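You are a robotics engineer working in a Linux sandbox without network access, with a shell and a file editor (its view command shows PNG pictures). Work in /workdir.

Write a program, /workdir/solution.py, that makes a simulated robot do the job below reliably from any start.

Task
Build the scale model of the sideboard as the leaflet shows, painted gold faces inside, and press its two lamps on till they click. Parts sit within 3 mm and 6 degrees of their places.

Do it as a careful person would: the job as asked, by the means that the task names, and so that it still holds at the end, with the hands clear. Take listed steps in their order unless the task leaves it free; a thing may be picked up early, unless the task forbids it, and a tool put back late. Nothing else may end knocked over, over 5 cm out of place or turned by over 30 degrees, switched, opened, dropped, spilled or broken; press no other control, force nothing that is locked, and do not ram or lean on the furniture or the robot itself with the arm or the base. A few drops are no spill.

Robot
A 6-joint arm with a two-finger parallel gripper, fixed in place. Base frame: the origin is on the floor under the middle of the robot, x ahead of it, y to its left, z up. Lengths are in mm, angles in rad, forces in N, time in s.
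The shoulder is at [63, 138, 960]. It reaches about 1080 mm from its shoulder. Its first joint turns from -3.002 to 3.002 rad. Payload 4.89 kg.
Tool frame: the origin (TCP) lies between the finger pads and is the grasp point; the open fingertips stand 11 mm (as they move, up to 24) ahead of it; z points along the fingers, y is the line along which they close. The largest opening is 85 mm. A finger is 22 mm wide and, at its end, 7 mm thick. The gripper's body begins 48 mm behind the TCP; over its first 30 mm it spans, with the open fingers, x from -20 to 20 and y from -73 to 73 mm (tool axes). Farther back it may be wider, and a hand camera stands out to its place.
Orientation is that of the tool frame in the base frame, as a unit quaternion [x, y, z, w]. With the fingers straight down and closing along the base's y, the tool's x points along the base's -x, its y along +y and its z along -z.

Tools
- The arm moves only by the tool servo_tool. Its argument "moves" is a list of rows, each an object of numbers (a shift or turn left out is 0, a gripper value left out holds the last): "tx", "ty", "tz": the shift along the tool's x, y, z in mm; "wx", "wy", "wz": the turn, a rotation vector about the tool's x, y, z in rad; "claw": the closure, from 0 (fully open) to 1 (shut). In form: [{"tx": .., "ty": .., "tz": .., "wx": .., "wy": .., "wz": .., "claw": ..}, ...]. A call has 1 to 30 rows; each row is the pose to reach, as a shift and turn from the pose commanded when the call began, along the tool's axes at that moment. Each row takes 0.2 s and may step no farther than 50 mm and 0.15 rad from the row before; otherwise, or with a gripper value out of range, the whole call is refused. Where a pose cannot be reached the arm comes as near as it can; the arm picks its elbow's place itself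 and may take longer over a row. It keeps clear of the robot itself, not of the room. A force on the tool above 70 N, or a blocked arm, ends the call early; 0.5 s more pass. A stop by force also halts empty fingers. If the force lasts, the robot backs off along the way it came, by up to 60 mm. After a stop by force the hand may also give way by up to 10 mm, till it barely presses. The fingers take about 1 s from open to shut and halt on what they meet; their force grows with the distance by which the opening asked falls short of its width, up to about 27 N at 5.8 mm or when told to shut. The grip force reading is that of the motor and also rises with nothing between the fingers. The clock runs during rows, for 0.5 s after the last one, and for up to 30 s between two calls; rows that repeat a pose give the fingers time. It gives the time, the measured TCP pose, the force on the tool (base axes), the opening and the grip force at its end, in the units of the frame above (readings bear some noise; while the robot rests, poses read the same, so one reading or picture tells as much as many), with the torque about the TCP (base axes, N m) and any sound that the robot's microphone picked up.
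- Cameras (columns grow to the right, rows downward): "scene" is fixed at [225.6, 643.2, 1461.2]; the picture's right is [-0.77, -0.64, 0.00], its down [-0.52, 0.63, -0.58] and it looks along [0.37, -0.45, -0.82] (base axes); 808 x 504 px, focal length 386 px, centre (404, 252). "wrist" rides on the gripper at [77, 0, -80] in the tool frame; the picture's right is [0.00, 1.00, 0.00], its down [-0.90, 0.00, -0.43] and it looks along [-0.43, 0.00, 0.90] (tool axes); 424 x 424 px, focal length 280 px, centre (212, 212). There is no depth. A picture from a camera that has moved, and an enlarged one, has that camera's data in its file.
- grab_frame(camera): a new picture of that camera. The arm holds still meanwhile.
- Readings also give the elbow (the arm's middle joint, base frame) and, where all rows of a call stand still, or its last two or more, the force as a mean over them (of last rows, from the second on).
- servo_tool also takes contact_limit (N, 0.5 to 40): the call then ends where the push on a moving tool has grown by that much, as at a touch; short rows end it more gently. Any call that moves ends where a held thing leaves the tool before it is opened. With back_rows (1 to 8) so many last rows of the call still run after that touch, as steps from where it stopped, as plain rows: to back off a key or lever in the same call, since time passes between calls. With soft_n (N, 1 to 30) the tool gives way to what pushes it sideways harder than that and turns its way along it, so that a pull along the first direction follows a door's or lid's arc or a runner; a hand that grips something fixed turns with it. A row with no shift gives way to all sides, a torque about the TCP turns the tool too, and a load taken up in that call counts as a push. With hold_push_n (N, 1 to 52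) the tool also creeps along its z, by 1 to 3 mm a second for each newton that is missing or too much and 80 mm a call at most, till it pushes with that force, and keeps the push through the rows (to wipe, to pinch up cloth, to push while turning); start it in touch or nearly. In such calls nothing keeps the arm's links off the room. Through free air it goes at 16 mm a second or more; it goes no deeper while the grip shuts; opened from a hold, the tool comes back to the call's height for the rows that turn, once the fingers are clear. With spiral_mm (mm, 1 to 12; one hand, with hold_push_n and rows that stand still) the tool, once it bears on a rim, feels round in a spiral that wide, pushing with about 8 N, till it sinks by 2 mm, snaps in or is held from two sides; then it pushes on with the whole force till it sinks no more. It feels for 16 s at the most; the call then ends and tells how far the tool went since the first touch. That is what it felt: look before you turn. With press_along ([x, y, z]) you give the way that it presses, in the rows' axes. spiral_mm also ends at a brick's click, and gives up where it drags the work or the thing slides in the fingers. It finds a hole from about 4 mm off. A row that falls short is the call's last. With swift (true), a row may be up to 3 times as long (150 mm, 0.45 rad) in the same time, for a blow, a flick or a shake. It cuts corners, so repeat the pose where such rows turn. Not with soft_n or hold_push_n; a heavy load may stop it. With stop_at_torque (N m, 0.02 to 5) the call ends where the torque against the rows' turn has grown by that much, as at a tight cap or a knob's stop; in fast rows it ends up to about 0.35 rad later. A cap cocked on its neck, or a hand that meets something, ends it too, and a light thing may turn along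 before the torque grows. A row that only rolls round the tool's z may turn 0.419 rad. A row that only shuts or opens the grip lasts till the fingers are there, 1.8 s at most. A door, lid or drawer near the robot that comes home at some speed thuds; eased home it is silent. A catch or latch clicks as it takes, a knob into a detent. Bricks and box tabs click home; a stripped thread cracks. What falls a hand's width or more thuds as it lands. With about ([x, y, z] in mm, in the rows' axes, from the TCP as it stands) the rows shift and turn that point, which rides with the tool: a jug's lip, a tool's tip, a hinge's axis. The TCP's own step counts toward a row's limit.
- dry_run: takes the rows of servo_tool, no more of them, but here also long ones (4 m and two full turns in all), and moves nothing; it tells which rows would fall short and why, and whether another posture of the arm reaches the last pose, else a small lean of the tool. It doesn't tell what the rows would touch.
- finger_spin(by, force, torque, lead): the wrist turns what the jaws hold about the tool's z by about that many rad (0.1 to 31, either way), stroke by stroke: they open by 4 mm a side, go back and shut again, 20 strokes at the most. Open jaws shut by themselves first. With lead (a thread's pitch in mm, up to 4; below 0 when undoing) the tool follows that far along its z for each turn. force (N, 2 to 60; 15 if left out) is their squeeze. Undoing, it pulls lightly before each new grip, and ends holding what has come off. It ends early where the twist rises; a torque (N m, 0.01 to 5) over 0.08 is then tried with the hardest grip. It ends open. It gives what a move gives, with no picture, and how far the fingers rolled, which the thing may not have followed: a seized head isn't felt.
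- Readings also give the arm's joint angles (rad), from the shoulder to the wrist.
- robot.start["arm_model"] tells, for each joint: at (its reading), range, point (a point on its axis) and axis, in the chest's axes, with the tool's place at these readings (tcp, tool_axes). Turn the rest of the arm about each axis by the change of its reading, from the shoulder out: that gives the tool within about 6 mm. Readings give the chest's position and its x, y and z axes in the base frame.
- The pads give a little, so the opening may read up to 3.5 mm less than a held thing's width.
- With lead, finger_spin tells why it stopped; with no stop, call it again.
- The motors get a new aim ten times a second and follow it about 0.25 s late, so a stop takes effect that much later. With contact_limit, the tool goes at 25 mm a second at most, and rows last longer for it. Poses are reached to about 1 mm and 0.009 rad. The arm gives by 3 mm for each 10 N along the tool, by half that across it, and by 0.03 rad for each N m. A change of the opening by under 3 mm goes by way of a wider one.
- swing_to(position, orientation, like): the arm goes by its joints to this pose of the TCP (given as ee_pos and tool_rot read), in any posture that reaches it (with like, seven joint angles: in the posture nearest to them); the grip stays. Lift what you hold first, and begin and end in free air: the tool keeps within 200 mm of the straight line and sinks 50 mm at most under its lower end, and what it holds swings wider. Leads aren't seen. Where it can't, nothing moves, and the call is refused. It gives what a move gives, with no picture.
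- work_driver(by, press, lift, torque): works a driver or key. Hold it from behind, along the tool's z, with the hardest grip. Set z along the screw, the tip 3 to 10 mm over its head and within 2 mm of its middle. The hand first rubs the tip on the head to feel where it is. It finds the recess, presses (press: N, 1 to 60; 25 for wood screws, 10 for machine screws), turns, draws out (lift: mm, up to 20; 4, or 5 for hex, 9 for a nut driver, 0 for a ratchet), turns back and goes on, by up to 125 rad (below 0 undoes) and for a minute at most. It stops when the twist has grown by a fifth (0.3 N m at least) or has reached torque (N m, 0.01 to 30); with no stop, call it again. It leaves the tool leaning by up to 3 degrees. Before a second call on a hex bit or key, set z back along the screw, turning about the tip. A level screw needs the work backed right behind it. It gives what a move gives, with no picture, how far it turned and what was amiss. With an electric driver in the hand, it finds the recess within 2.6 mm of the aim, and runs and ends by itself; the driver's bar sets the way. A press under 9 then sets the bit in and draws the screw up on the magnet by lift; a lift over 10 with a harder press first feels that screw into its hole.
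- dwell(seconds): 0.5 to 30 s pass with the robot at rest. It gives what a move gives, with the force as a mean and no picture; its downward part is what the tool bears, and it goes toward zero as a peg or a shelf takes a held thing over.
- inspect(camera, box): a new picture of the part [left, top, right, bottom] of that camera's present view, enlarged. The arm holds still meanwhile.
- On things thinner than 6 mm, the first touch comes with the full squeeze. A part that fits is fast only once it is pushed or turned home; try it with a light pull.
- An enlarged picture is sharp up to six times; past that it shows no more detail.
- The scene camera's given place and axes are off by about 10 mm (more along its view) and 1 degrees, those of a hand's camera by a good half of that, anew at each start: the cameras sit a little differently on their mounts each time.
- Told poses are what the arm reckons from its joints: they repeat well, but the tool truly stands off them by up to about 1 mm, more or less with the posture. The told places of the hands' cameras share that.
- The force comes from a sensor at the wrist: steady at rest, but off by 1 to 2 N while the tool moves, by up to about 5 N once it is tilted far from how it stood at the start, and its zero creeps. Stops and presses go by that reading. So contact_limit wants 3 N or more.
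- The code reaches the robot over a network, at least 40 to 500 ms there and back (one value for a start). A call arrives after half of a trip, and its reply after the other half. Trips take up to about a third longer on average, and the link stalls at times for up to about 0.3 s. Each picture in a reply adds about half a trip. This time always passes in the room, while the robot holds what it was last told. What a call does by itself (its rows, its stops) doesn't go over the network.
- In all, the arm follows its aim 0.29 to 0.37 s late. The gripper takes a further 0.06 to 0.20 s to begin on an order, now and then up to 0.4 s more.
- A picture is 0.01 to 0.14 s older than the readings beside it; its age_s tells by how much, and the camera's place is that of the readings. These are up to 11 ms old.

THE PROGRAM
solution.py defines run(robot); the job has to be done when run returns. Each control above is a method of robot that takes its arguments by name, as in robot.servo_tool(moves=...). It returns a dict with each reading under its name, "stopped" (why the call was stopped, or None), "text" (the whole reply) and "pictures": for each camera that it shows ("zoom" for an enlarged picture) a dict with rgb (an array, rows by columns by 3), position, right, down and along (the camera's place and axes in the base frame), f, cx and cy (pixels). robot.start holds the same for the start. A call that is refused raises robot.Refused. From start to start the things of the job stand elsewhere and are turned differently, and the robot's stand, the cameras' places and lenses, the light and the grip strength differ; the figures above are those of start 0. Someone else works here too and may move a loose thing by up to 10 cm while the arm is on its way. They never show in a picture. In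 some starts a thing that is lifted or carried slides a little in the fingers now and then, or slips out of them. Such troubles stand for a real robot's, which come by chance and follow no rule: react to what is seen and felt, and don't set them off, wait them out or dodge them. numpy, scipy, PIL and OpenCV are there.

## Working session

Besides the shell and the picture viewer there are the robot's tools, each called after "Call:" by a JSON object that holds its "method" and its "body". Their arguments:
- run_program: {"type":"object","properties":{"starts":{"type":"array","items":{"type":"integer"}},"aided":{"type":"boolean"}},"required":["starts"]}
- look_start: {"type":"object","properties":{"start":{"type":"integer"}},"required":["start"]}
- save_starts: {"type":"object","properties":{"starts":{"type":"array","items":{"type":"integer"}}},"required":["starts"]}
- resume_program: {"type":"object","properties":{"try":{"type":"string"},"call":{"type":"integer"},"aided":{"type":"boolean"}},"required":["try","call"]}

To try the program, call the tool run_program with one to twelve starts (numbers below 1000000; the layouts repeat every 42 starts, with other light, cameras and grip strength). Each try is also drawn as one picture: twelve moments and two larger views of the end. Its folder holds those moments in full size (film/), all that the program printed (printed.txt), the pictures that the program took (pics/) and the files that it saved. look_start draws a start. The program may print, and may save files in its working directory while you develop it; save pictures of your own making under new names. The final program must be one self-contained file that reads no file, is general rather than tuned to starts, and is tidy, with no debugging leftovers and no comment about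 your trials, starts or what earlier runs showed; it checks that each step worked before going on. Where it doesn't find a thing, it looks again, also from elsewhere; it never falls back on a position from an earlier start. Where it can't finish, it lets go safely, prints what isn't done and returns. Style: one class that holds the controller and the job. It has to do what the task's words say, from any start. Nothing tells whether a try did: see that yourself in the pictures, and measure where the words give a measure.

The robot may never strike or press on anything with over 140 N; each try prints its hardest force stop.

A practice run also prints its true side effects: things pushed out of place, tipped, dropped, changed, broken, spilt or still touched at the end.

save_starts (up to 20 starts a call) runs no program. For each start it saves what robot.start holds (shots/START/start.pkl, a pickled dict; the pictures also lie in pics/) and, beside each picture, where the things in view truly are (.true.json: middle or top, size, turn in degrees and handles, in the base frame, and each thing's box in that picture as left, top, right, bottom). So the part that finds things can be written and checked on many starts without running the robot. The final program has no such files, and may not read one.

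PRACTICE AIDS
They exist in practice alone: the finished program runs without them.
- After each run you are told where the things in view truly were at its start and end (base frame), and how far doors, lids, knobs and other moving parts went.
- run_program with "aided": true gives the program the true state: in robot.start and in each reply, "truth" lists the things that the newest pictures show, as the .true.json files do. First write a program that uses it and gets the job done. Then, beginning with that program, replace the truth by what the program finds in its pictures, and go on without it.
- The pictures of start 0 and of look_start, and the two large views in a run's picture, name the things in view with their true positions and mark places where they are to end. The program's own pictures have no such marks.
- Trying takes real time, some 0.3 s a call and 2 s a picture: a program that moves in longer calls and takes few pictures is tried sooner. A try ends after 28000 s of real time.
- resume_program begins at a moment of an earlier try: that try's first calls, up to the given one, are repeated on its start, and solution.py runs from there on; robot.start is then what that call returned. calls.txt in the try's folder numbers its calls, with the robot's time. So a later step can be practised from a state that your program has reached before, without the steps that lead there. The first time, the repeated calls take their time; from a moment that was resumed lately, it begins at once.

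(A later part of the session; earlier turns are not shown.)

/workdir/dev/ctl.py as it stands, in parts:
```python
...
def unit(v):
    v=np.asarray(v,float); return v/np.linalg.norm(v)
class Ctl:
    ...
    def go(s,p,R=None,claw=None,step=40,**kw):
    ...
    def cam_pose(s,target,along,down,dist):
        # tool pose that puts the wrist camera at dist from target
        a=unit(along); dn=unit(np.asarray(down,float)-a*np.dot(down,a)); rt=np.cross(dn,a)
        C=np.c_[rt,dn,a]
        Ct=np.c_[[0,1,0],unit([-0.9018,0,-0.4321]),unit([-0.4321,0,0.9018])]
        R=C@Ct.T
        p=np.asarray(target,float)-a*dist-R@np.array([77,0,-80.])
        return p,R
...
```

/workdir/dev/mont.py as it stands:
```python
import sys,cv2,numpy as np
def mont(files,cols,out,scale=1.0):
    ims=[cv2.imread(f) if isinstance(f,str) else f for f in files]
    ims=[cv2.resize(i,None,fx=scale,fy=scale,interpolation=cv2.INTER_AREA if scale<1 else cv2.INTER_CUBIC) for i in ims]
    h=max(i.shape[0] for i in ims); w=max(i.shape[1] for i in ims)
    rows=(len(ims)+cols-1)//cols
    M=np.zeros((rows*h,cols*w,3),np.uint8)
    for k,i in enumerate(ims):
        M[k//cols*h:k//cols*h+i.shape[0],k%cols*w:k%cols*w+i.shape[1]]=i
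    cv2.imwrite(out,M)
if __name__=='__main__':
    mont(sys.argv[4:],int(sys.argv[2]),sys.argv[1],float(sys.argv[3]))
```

View /tmp/m.png

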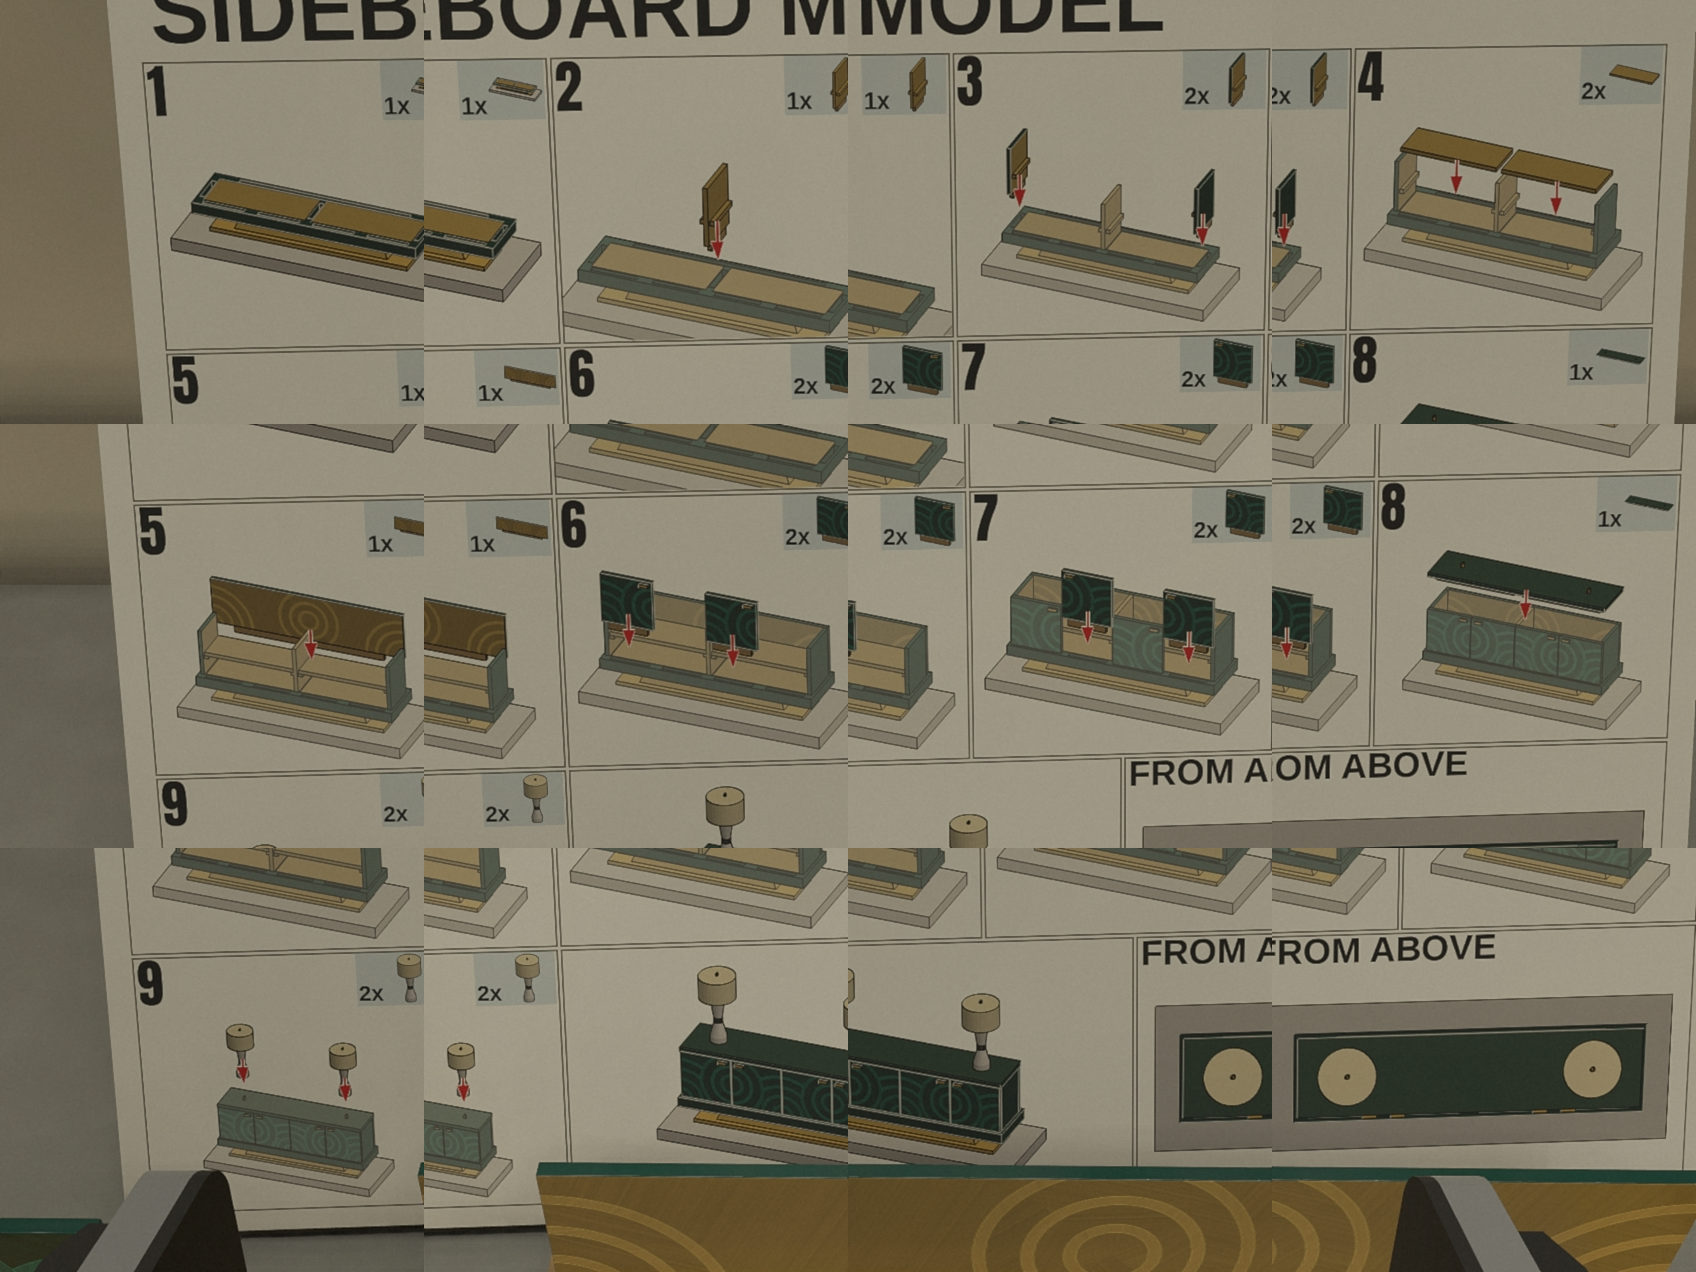

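```bash
cd /workdir; cat >> dev/ctl.py <<'EOF'
import pickle
def proj(pic,P):
    d=np.asarray(P,float)-pic['position']; z=d@pic['along']
    return np.array([pic['cx']+pic['f']*(d@pic['right'])/z, pic['cy']+pic['f']*(d@pic['down'])/z]).T
def toolR(z,x):
    z=unit(z); x=unit(np.asarray(x,float)-z*np.dot(x,z)); return np.c_[x,np.cross(z,x),z]
class Log:
    def __init__(s,c): s.c=c; s.items=[]
    def snap(s,name,P=None,half=None):
        c=s.c
        if P is None:
            pic=c.robot.grab_frame(camera='wrist')['pictures']['wrist']
        else:
            pos=c.p+c.R@np.array([77,0,-80.])
            fake=dict(position=pos,right=c.R@[0,1,0],down=c.R@[-0.9018,0,-0.4321],along=c.R@[-0.4321,0,0.9018],f=280,cx=212,cy=212)
            x,y=proj(fake,P); h=half*280/((P-pos)@fake['along']); h=min(max(h,36),211)
            x=min(max(x,h),424-h); y=min(max(y,h),424-h)
            pic=c.robot.inspect(camera='wrist',box=[int(x-h),int(y-h),int(x+h),int(y+h)])['pictures']['zoom']
        s.items.append(dict(name=name,pic=pic,p=c.p.copy(),R=c.R.copy(),q=c.r['joint angles'],width=c.r['width']))
        import cv2
        cv2.imwrite(f'v{len(s.items):02d}_{name}.png',pic['rgb'][...,::-1])
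        return pic
    def save(s): pickle.dump(s.items,open('log.pkl','wb'))
EOF
cat > dev/e2.py <<'EOF'
def run(robot):
    c=Ctl(robot); L=Log(c)
    O=np.array([640,414,740.])
    def W(u,v,z): return O+U*u+V*v+Z*z
    def view(tgt,along,down,dist):
        p,R=c.cam_pose(tgt,along,down,dist)
        r=c.go(p,R); print(np.round(p), r['ee_pos'], r['joint angles'], r['stopped'])
    # base from above
    view(W(0,0,52),-Z,V,260); L.snap('base')
    for u in (-100,-35,35,100): L.snap('base%d'%u,W(u,0,52),45)
    view(W(-100,0,52),-Z,V,200); L.snap('baseL',W(-100,0,52),45)
    view(W(100,0,52),-Z,V,200); L.snap('baseR',W(100,0,52),45)
    view(W(164,81,10),-Z,V,260); L.snap('div',W(164,81,10),50)
    L.snap('all')
    view(W(290,0,10),-Z+V*0.4,V,280); L.snap('all');L.snap('shelf',W(246,-40,10),80);L.snap('end',W(228,85,40),60)
    view(W(200,60,10),-Z+U*1.0,-Z,280); L.snap('all');L.snap('shelf',W(246,-40,10),80);L.snap('end',W(228,85,40),50);L.snap('div',W(164,81,10),50)
    view(W(0,0,30),-Z*0.8+V,-Z,330); L.snap('all');L.snap('basefront',W(-90,0,30),70);L.snap('basefront',W(90,0,30),70)
    view(W(-260,0,30),-Z*0.8+V,-Z,330); L.snap('all');L.snap('lamp',W(-204,-57,44),55);L.snap('door',W(-269,29,44),50);L.snap('door',W(-370,29,44),50)
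    view(W(75,-151,10),-Z*1.0+V,-Z,300); L.snap('all');L.snap('top',W(0,-151,10),60);L.snap('top',W(160,-151,10),60)
    L.save()
EOF
cat dev/ctl.py dev/e2.py > solution.py
```

```text
(no output)
```

Call:
{"method": "run_program", "body": {"starts": [0]}}

```text
start 0: the program ran to its end; ended at 35 s after 35 calls; force stops 0; side effects: none; picture: runs/005_start0/film.png
truly, at the start (base frame, mm): model end panel middle [861.0, 313.0, 782.0], turned 45.0 degrees; model end panel middle [949.0, 224.0, 782.0], turned -135.0 degrees; model divider middle [813.0, 355.0, 747.0], turned -136.0 degrees; model shelf middle [786.0, 212.0, 757.0], turned 41.0 degrees; model shelf middle [849.0, 148.0, 757.0], turned 45.0 degrees; long model panel middle [732.0, 506.0, 782.0], turned -45.0 degrees; left-hand model door middle [470.0, 625.0, 782.0], turned -45.0 degrees; left-hand model door middle [480.0, 728.0, 782.0], turned -45.0 degrees; right-hand model door middle [399.0, 696.0, 782.0], turned -45.0 degrees; right-hand model door middle [547.0, 660.0, 782.0], turned -45.0 degrees; model top middle [586.0, 254.0, 751.0], turned -45.0 degrees; model lamp middle [390.0, 470.0, 784.0], turned 8.0 degrees; model lamp middle [455.0, 518.0, 784.0], turned 138.0 degrees; model base middle [640.0, 414.0, 766.0], turned -45.0 degrees
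truly, at the end (base frame, mm): model end panel middle [861.0, 313.0, 782.0], turned 45.0 degrees; model end panel middle [949.0, 224.0, 782.0], turned -135.0 degrees; model divider middle [813.0, 355.0, 747.0], turned -136.0 degrees; model shelf middle [786.0, 212.0, 757.0], turned 41.0 degrees; model shelf middle [849.0, 148.0, 757.0], turned 45.0 degrees; long model panel middle [732.0, 506.0, 782.0], turned -45.0 degrees; left-hand model door middle [470.0, 625.0, 782.0], turned -45.0 degrees; left-hand model door middle [480.0, 728.0, 782.0], turned -45.0 degrees; right-hand model door middle [399.0, 696.0, 782.0], turned -45.0 degrees; right-hand model door middle [547.0, 660.0, 782.0], turned -45.0 degrees; model top middle [586.0, 254.0, 751.0], turned -45.0 degrees; model lamp middle [390.0, 470.0, 784.0], turned 8.0 degrees; model lamp middle [455.0, 518.0, 784.0], turned 138.0 degrees; model base middle [640.0, 414.0, 766.0], turned -45.0 degrees; leaflet middle [804.0, 630.0, 873.0], turned -42.0 degrees
[665. 439. 947.] [663.8, 439.3, 946.7] [0.489, 0.993, 0.0, 0.541, 1.107, 1.696, -0.269] None
[594. 509. 887.] [593.9, 508.6, 886.6] [0.604, 0.983, 0.0, 0.712, 1.248, 1.649, -0.162] None
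[735. 368. 887.] [735.5, 369.0, 886.3] [0.38, 1.084, 0.0, 0.522, 1.197, 1.745, -0.374] None
[838. 380. 905.] [764.4, 372.1, 891.0] [0.372, 1.279, 0.0, 0.119, 0.993, 1.749, -0.382] None
[822. 186. 925.] [821.5, 186.1, 925.7] [0.082, 0.803, 0.0, 0.979, 1.721, 1.614, -0.705] None
[719. 420. 849.] [735.2, 384.7, 859.1] [0.623, 0.979, 0.0, 1.222, 2.232, 2.669, -1.473] None
[501. 275. 883.] [735.2, 384.9, 858.9] [0.623, 0.979, 0.0, 1.222, 2.231, 2.669, -1.473] None
[317. 458. 883.] [733.8, 385.2, 859.0] [0.625, 0.977, 0.0, 1.225, 2.231, 2.669, -1.47] None
[472. 139. 863.] [733.8, 385.1, 859.0] [0.625, 0.977, 0.0, 1.225, 2.231, 2.669, -1.47] None
```

```bash
cd /workdir; ls runs/005_start0/; python3 dev/mont.py /tmp/m.png 4 1 runs/005_start0/v0[1-9]*.png runs/005_start0/v1[0-6]*.png
```

```text
calls.txt
film
film.png
log.pkl
pics
printed.txt
solution.py
v01_base.png
v02_base-100.png
v03_base-35.png
v04_base35.png
v05_base100.png
v06_baseL.png
v07_baseR.png
v08_div.png
v09_all.png
v10_all.png
v11_shelf.png
v12_end.png
v13_all.png
v14_shelf.png
v15_end.png
v16_div.png
v17_all.png
v18_basefront.png
v19_basefront.png
v20_all.png
v21_lamp.png
v22_door.png
v23_door.png
v24_all.png
v25_top.png
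v26_top.png
```

View /tmp/m.png

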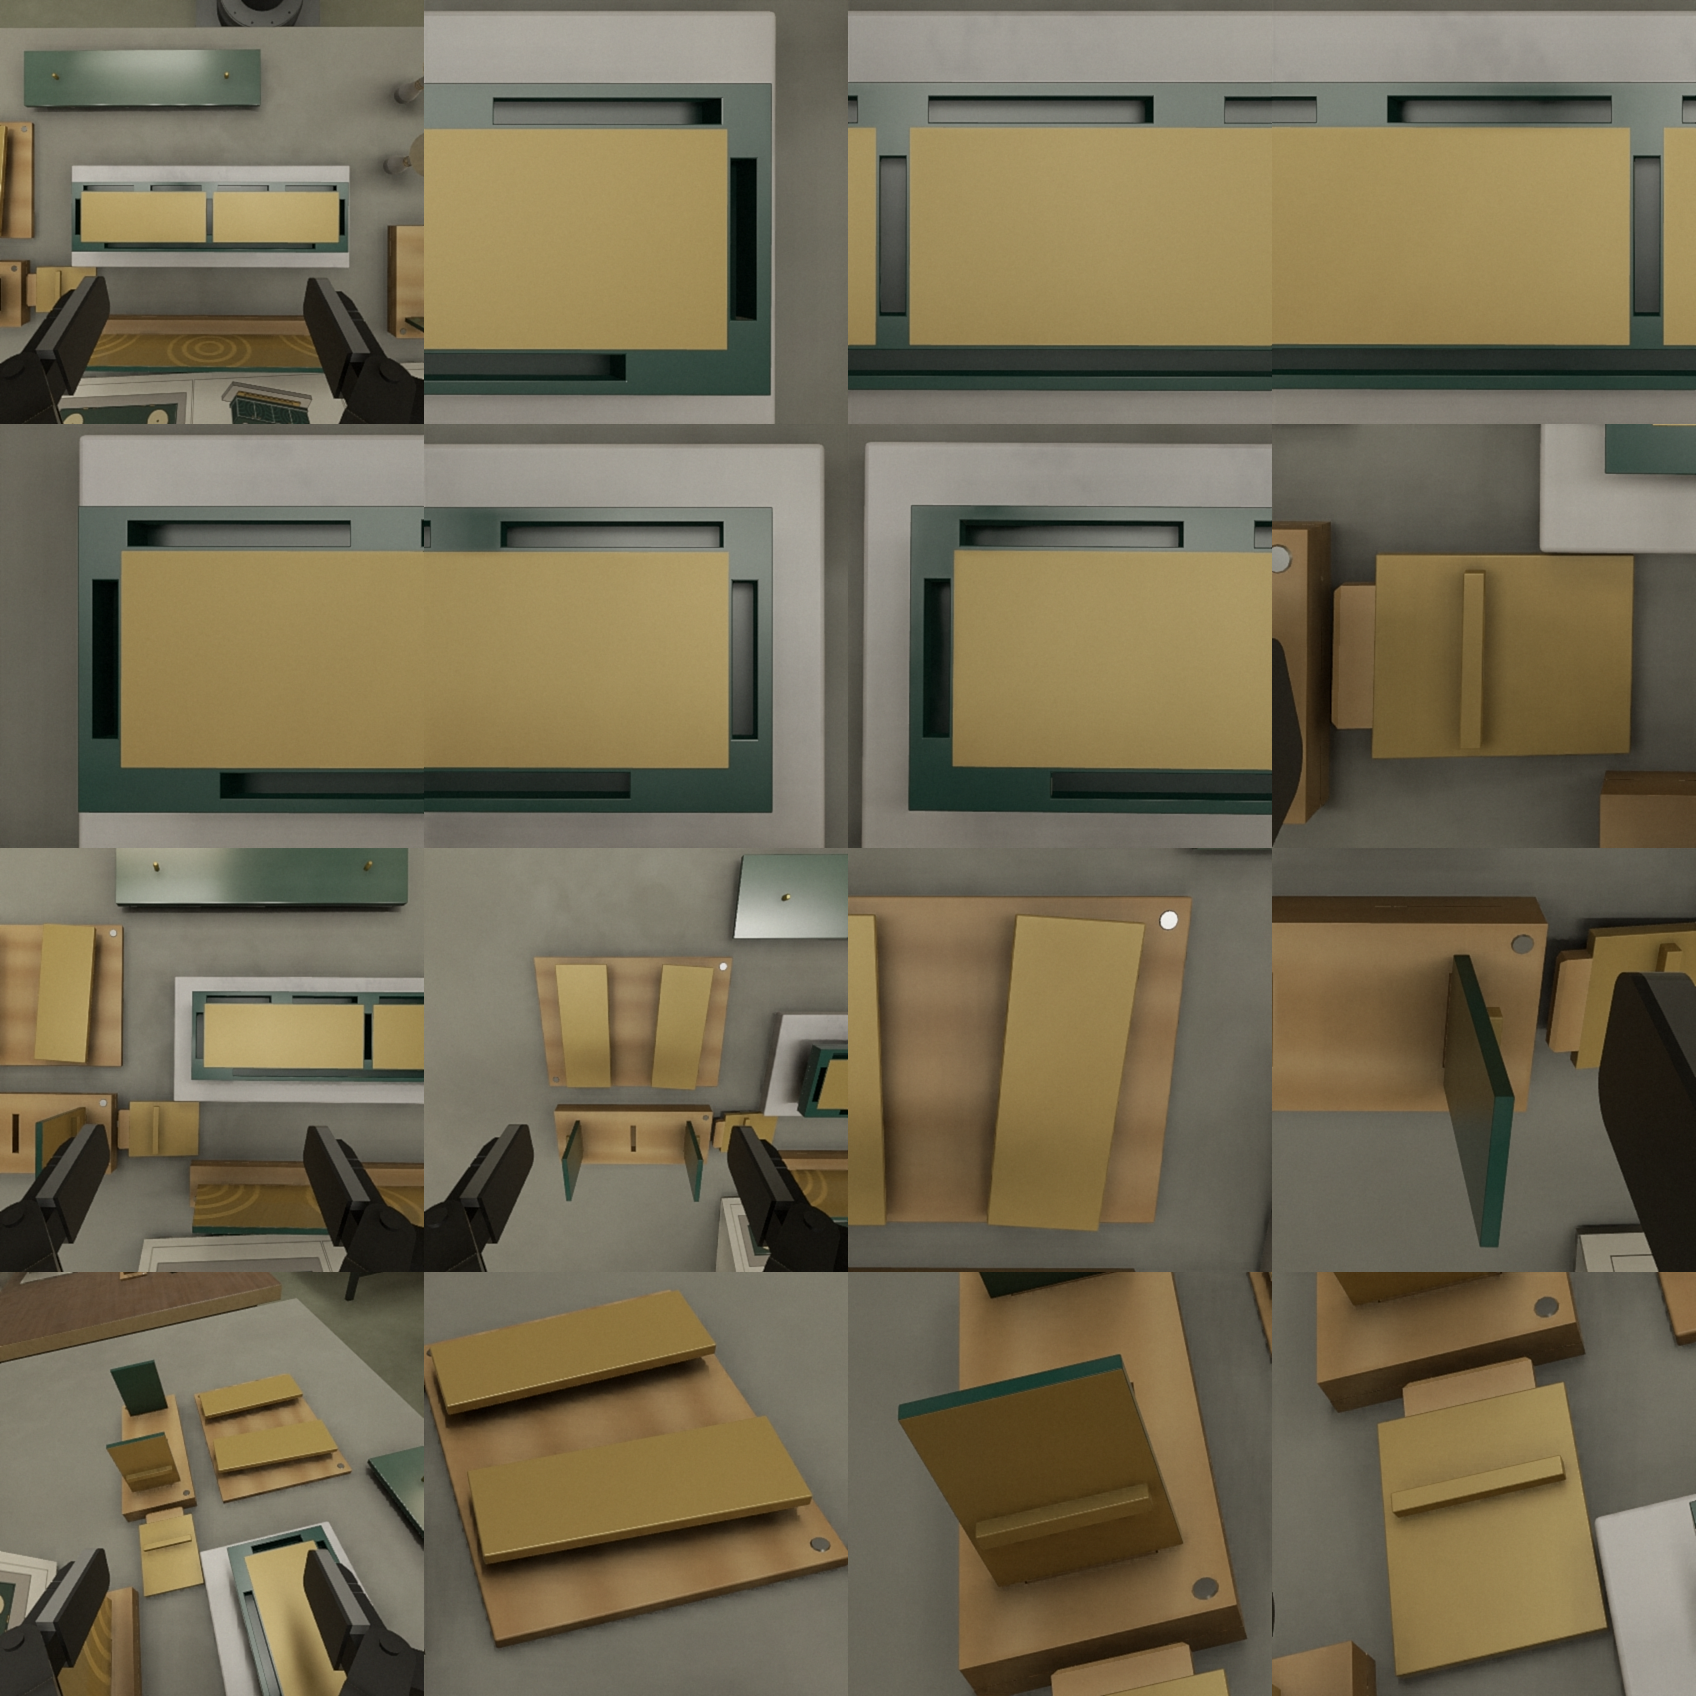

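```bash
cd /workdir; python3 dev/mont.py /tmp/m.png 3 0.8 $(for i in 2 3 4 5 6 7 8 9 10; do echo shots/$i/pics/000_scene.png; done); python3 dev/mont.py /tmp/m2.png 3 0.8 $(for i in 11 12 13 14 15 16 17 18 19; do echo shots/$i/pics/000_scene.png; done)
```

```text
(no output)
```

View /tmp/m.png

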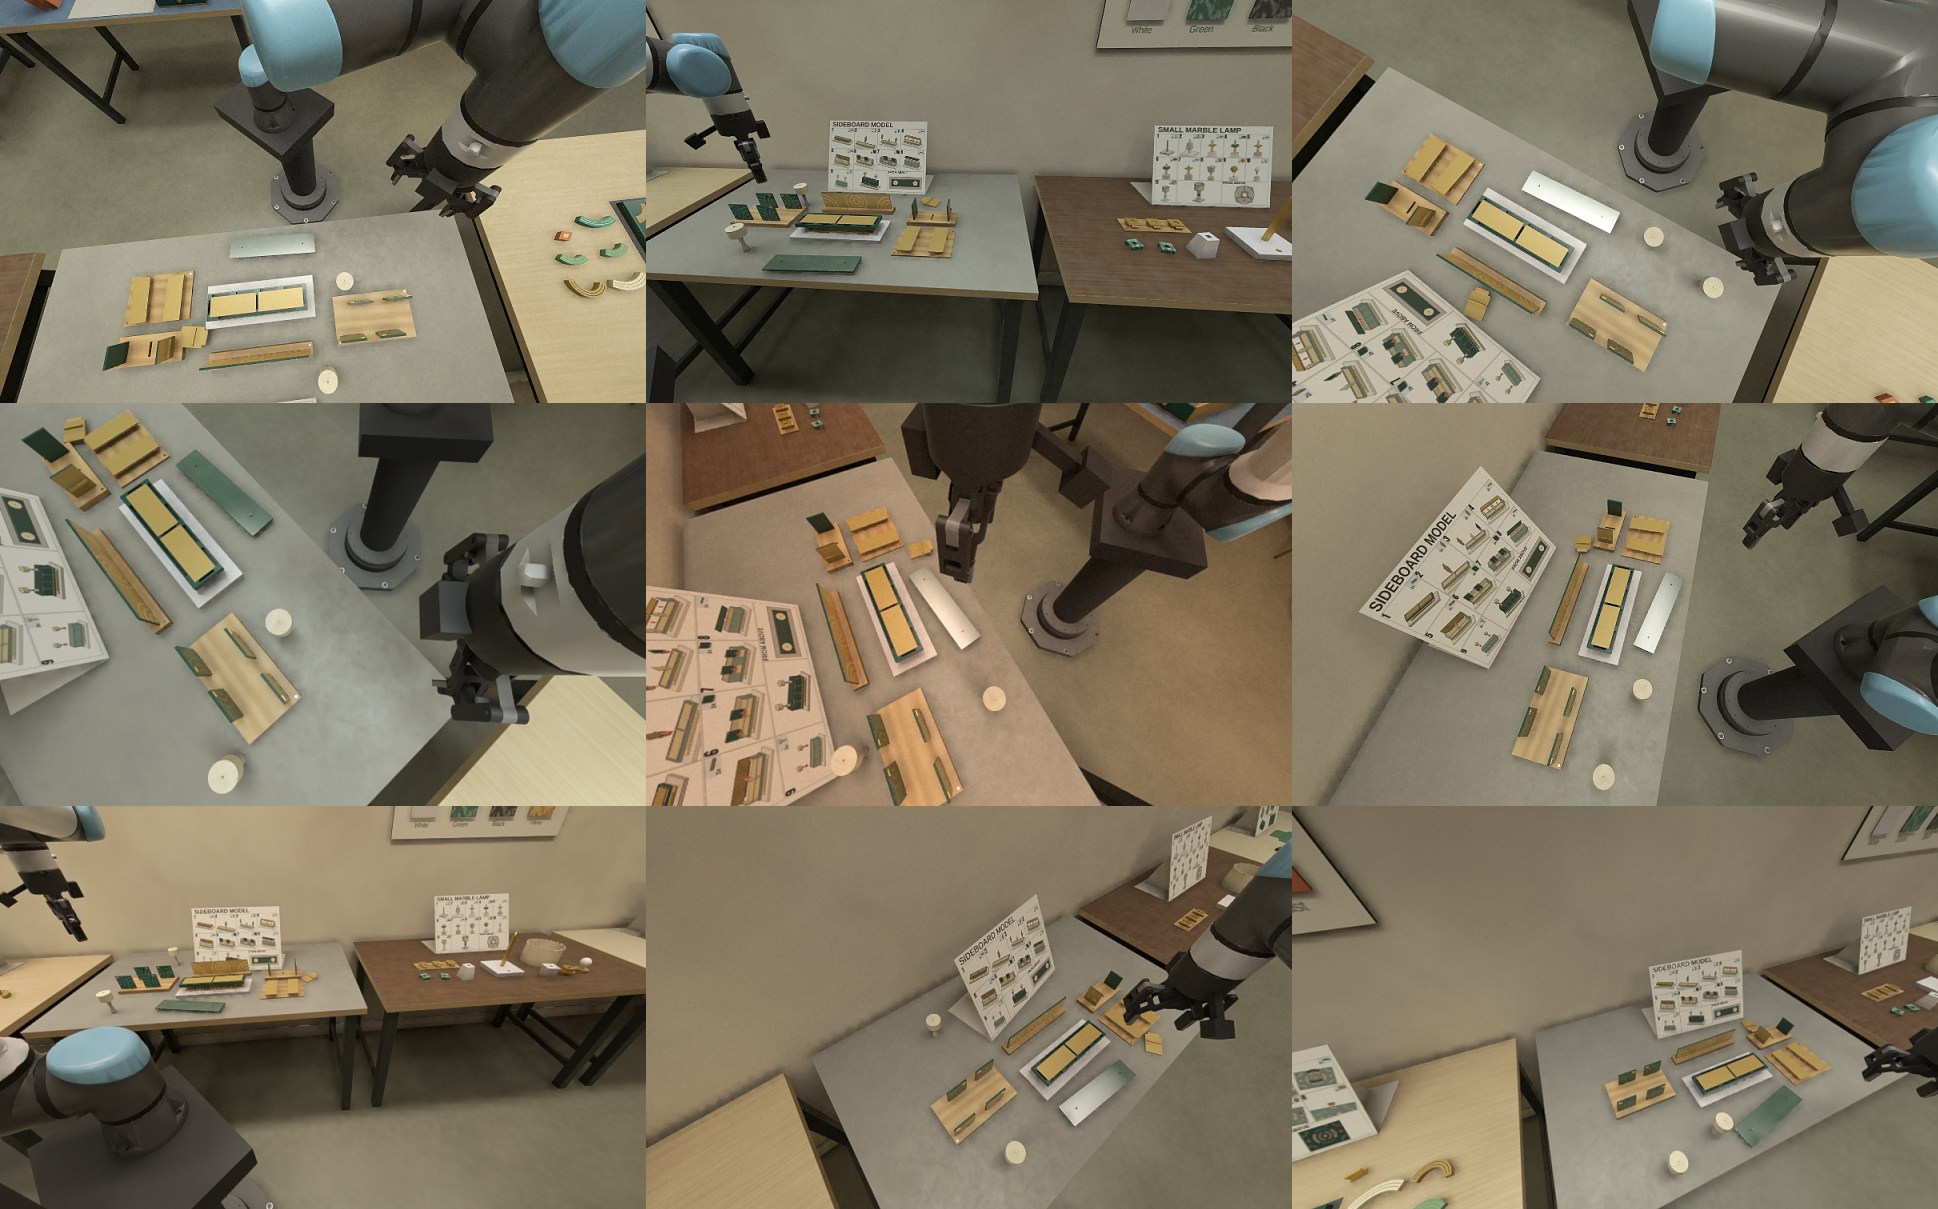

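View /tmp/m2.png

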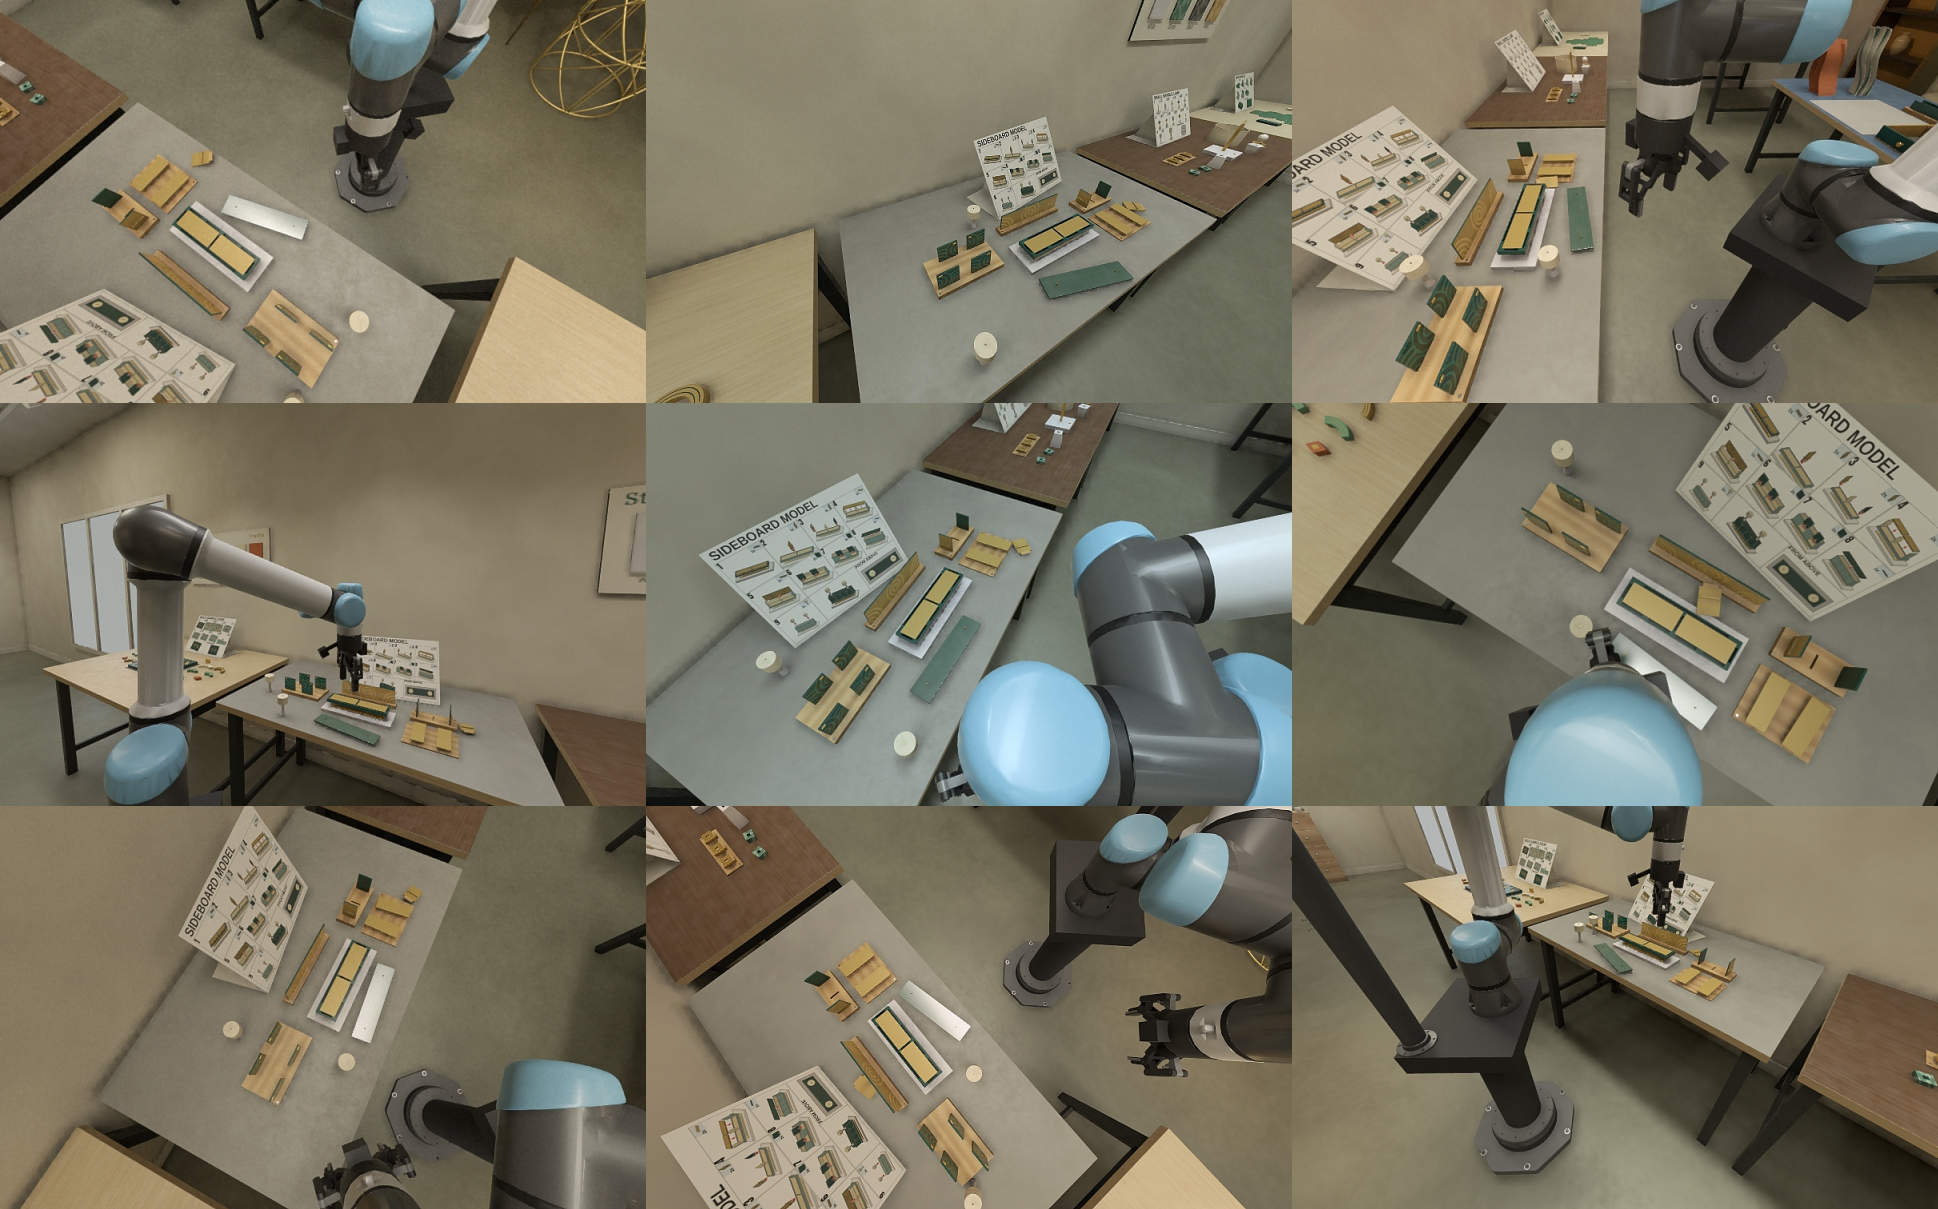

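```bash
cd /workdir; cat >> dev/ctl.py <<'EOF'
def ik(p,R):
    z=R[:,2]; wp=np.asarray(p,float)-242*z-[60,0,960]
    q1=np.arctan2(wp[1],wp[0])-np.arcsin(127/np.hypot(wp[0],wp[1]))
    y1=np.array([-np.sin(q1),np.cos(q1),0]); x1=np.array([np.cos(q1),np.sin(q1),0])
    a5=unit(np.cross(y1,z)); q5=np.arccos(z@y1); w=wp+100*a5
    r,h=w@x1,w[2]; D=np.hypot(r,h)
    c=(D*D-425**2-392**2)/(2*425*392)
    if c>1: return None
    q3=np.arccos(c); q2=np.arctan2(r,h)-np.arctan2(392*np.sin(q3),425+392*np.cos(q3))
    phi=np.arctan2(a5[2],-a5@x1); q4=q2+q3-phi
    q6=np.arctan2(np.cross(a5,R[:,0])@z,a5@R[:,0])
    return np.array([q1,q2,q3,q4,q5,q6])
EOF
python3 - <<'EOF'
import sys,pickle; sys.path.insert(0,'/workdir/dev')
from ctl import *
np.set_printoptions(precision=3,suppress=True)
for it in pickle.load(open('/workdir/runs/005_start0/log.pkl','rb'))[::3]:
    print(ik(it['p'],it['R']), it['q'])
EOF
cat > dev/e3.py <<'EOF'
def run(robot):
    c=Ctl(robot); L=Log(c)
    O=np.array([640,414,740.])
    def W(u,v,z): return O+U*u+V*v+Z*z
    def view(tgt,along,down,dist):
        p,R=c.cam_pose(tgt,along,down,dist)
        print('ik',ik(p,R))
        r=c.go(p,R); print(np.round(p), r['ee_pos'], r['joint angles'], r['stopped'])
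        if np.linalg.norm(p-c.p)>3: print(r['text'])
    view(W(0,0,30),-Z*0.8+V,-Z,330); L.snap('all');L.snap('basefront',W(-90,0,30),70);L.snap('basefront',W(90,0,30),70)
    view(W(75,-151,10),-Z*1.0+V*0.8,-Z,220); L.snap('all');L.snap('top',W(0,-151,10),60);L.snap('top',W(160,-151,10),60)
    view(W(-260,0,80),-Z*0.8+V,-Z,330); L.snap('all');L.snap('lamp',W(-204,-57,44),55);L.snap('door',W(-269,29,44),50);L.snap('door',W(-370,29,44),50)
    view(W(-300,60,40),-Z+V*0.3,V,300); L.snap('all');L.snap('lamp',W(-204,-57,44),55);L.snap('door',W(-269,29,44),50);L.snap('door',W(-335,109,44),50)
    view(W(0,130,40),-Z+V*0.5,V,330); L.snap('all');L.snap('long',W(-110,130,44),55)
    L.save()
EOF
cat dev/ctl.py dev/e3.py > solution.py
```

```text
[ 0.498  0.998  0.531  1.102  1.692 -0.261] [0.489, 0.993, 0.0, 0.541, 1.107, 1.696, -0.269]
[ 0.498  0.998  0.531  1.102  1.692 -0.261] [0.489, 0.993, 0.0, 0.541, 1.107, 1.696, -0.269]
[ 0.388  1.088  0.514  1.192  1.742 -0.365] [0.38, 1.084, 0.0, 0.522, 1.197, 1.745, -0.374]
[ 0.09   0.807  0.972  1.716  1.613 -0.695] [0.082, 0.803, 0.0, 0.979, 1.721, 1.614, -0.705]
[ 0.632  0.978  1.217  2.208  2.668 -1.453] [0.623, 0.979, 0.0, 1.222, 2.232, 2.669, -1.473]
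[ 0.632  0.978  1.217  2.208  2.668 -1.453] [0.623, 0.979, 0.0, 1.222, 2.232, 2.669, -1.473]
[ 0.632  0.979  1.216  2.207  2.668 -1.452] [0.623, 0.979, 0.0, 1.222, 2.231, 2.669, -1.473]
[ 0.633  0.977  1.219  2.206  2.668 -1.449] [0.625, 0.977, 0.0, 1.225, 2.231, 2.669, -1.47]
[ 0.633  0.977  1.22   2.206  2.668 -1.45 ] [0.625, 0.977, 0.0, 1.225, 2.231, 2.669, -1.47]
```

Call:
{"method": "run_program", "body": {"starts": [0]}}

```text
start 0: the program ran to its end; ended at 27 s after 21 calls; force stops 0; side effects: none; picture: runs/006_start0/film.png
truly, at the start (base frame, mm): model end panel middle [861.0, 313.0, 782.0], turned 45.0 degrees; model end panel middle [949.0, 224.0, 782.0], turned -135.0 degrees; model divider middle [813.0, 355.0, 747.0], turned -136.0 degrees; model shelf middle [786.0, 212.0, 757.0], turned 41.0 degrees; model shelf middle [849.0, 148.0, 757.0], turned 45.0 degrees; long model panel middle [732.0, 506.0, 782.0], turned -45.0 degrees; left-hand model door middle [470.0, 625.0, 782.0], turned -45.0 degrees; left-hand model door middle [480.0, 728.0, 782.0], turned -45.0 degrees; right-hand model door middle [399.0, 696.0, 782.0], turned -45.0 degrees; right-hand model door middle [547.0, 660.0, 782.0], turned -45.0 degrees; model top middle [586.0, 254.0, 751.0], turned -45.0 degrees; model lamp middle [390.0, 470.0, 784.0], turned 8.0 degrees; model lamp middle [455.0, 518.0, 784.0], turned 138.0 degrees; model base middle [640.0, 414.0, 766.0], turned -45.0 degrees
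truly, at the end (base frame, mm): model end panel middle [861.0, 313.0, 782.0], turned 45.0 degrees; model end panel middle [949.0, 224.0, 782.0], turned -135.0 degrees; model divider middle [813.0, 355.0, 747.0], turned -136.0 degrees; model shelf middle [786.0, 212.0, 757.0], turned 41.0 degrees; model shelf middle [849.0, 148.0, 757.0], turned 45.0 degrees; long model panel middle [732.0, 506.0, 782.0], turned -45.0 degrees; left-hand model door middle [470.0, 625.0, 782.0], turned -45.0 degrees; left-hand model door middle [480.0, 728.0, 782.0], turned -45.0 degrees; right-hand model door middle [399.0, 696.0, 782.0], turned -45.0 degrees; right-hand model door middle [547.0, 660.0, 782.0], turned -45.0 degrees; model top middle [586.0, 254.0, 751.0], turned -45.0 degrees; model lamp middle [390.0, 470.0, 784.0], turned 8.0 degrees; model lamp middle [455.0, 518.0, 784.0], turned 138.0 degrees; model base middle [640.0, 414.0, 766.0], turned -45.0 degrees; leaflet middle [804.0, 630.0, 873.0], turned -42.0 degrees
ik [-0.07079103  0.90708763  2.49922879  4.63693849  0.74392251  2.88682165]
[501. 275. 883.] [500.1, 274.8, 883.0] [-0.101, 0.911, 0.0, 2.51, 4.641, 0.71, 2.871] None
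ik [-0.33182322  0.89662654  2.58325041  4.21759018  0.62715097  2.41385295]
[516. 184. 818.] [515.9, 183.6, 817.4] [-0.36, 0.902, 0.0, 2.597, 4.215, 0.607, 2.386] None
ik [ 0.84242965  0.71225658  2.48734164  4.5421264   1.62635149 -3.12869358]
[317. 458. 933.] [356.8, 404.4, 910.7] [0.55, 0.773, 0.0, 2.59, 4.648, 1.34, 3.061] None
t: 12.6
ee_pos: [356.8, 404.4, 910.7]
tool_rot: [0.735, 0.313, 0.556, -0.228]
force: [-2.3, 2.0, -4.1]
wrist_torque: [0.33, -0.54, -0.36]
width: 85.3
grip_force: 0.0
joint angles: [0.55, 0.773, 0.0, 2.59, 4.648, 1.34, 3.061]
elbow: [309.2, 161.0, 1263.9]
out of reach, approached as far as the arm can: row 8 (row 8: joint 6 at its end (1 is at the shoulder); short by 31.0 mm and 0.035 rad)
joints allow a turn about the tool's z of: [0.0, -6.109]
chest position: [-0.1, -0.1, 959.8]
chest axes: [[1.0, 0.0002, 0.0], [-0.0002, 1.0, 0.0], [0.0, 0.0, 1.0]]
ik [0.85637615 0.78105792 0.86865776 1.49472625 1.55982148 0.07012578]
[454. 653. 976.] [455.2, 652.5, 976.3] [0.846, 0.777, 0.0, 0.878, 1.501, 1.56, 0.065] None
ik [ 0.46606787  0.68672509  1.01667238  1.7193639   1.56551736 -0.31928815]
[683. 457. 996.] [683.6, 457.4, 997.6] [0.457, 0.686, 0.0, 1.016, 1.716, 1.567, -0.328] None
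```

```bash
cd /workdir; python3 dev/mont.py /tmp/m.png 4 1 runs/006_start0/v*.png
```

```text
(no output)
```

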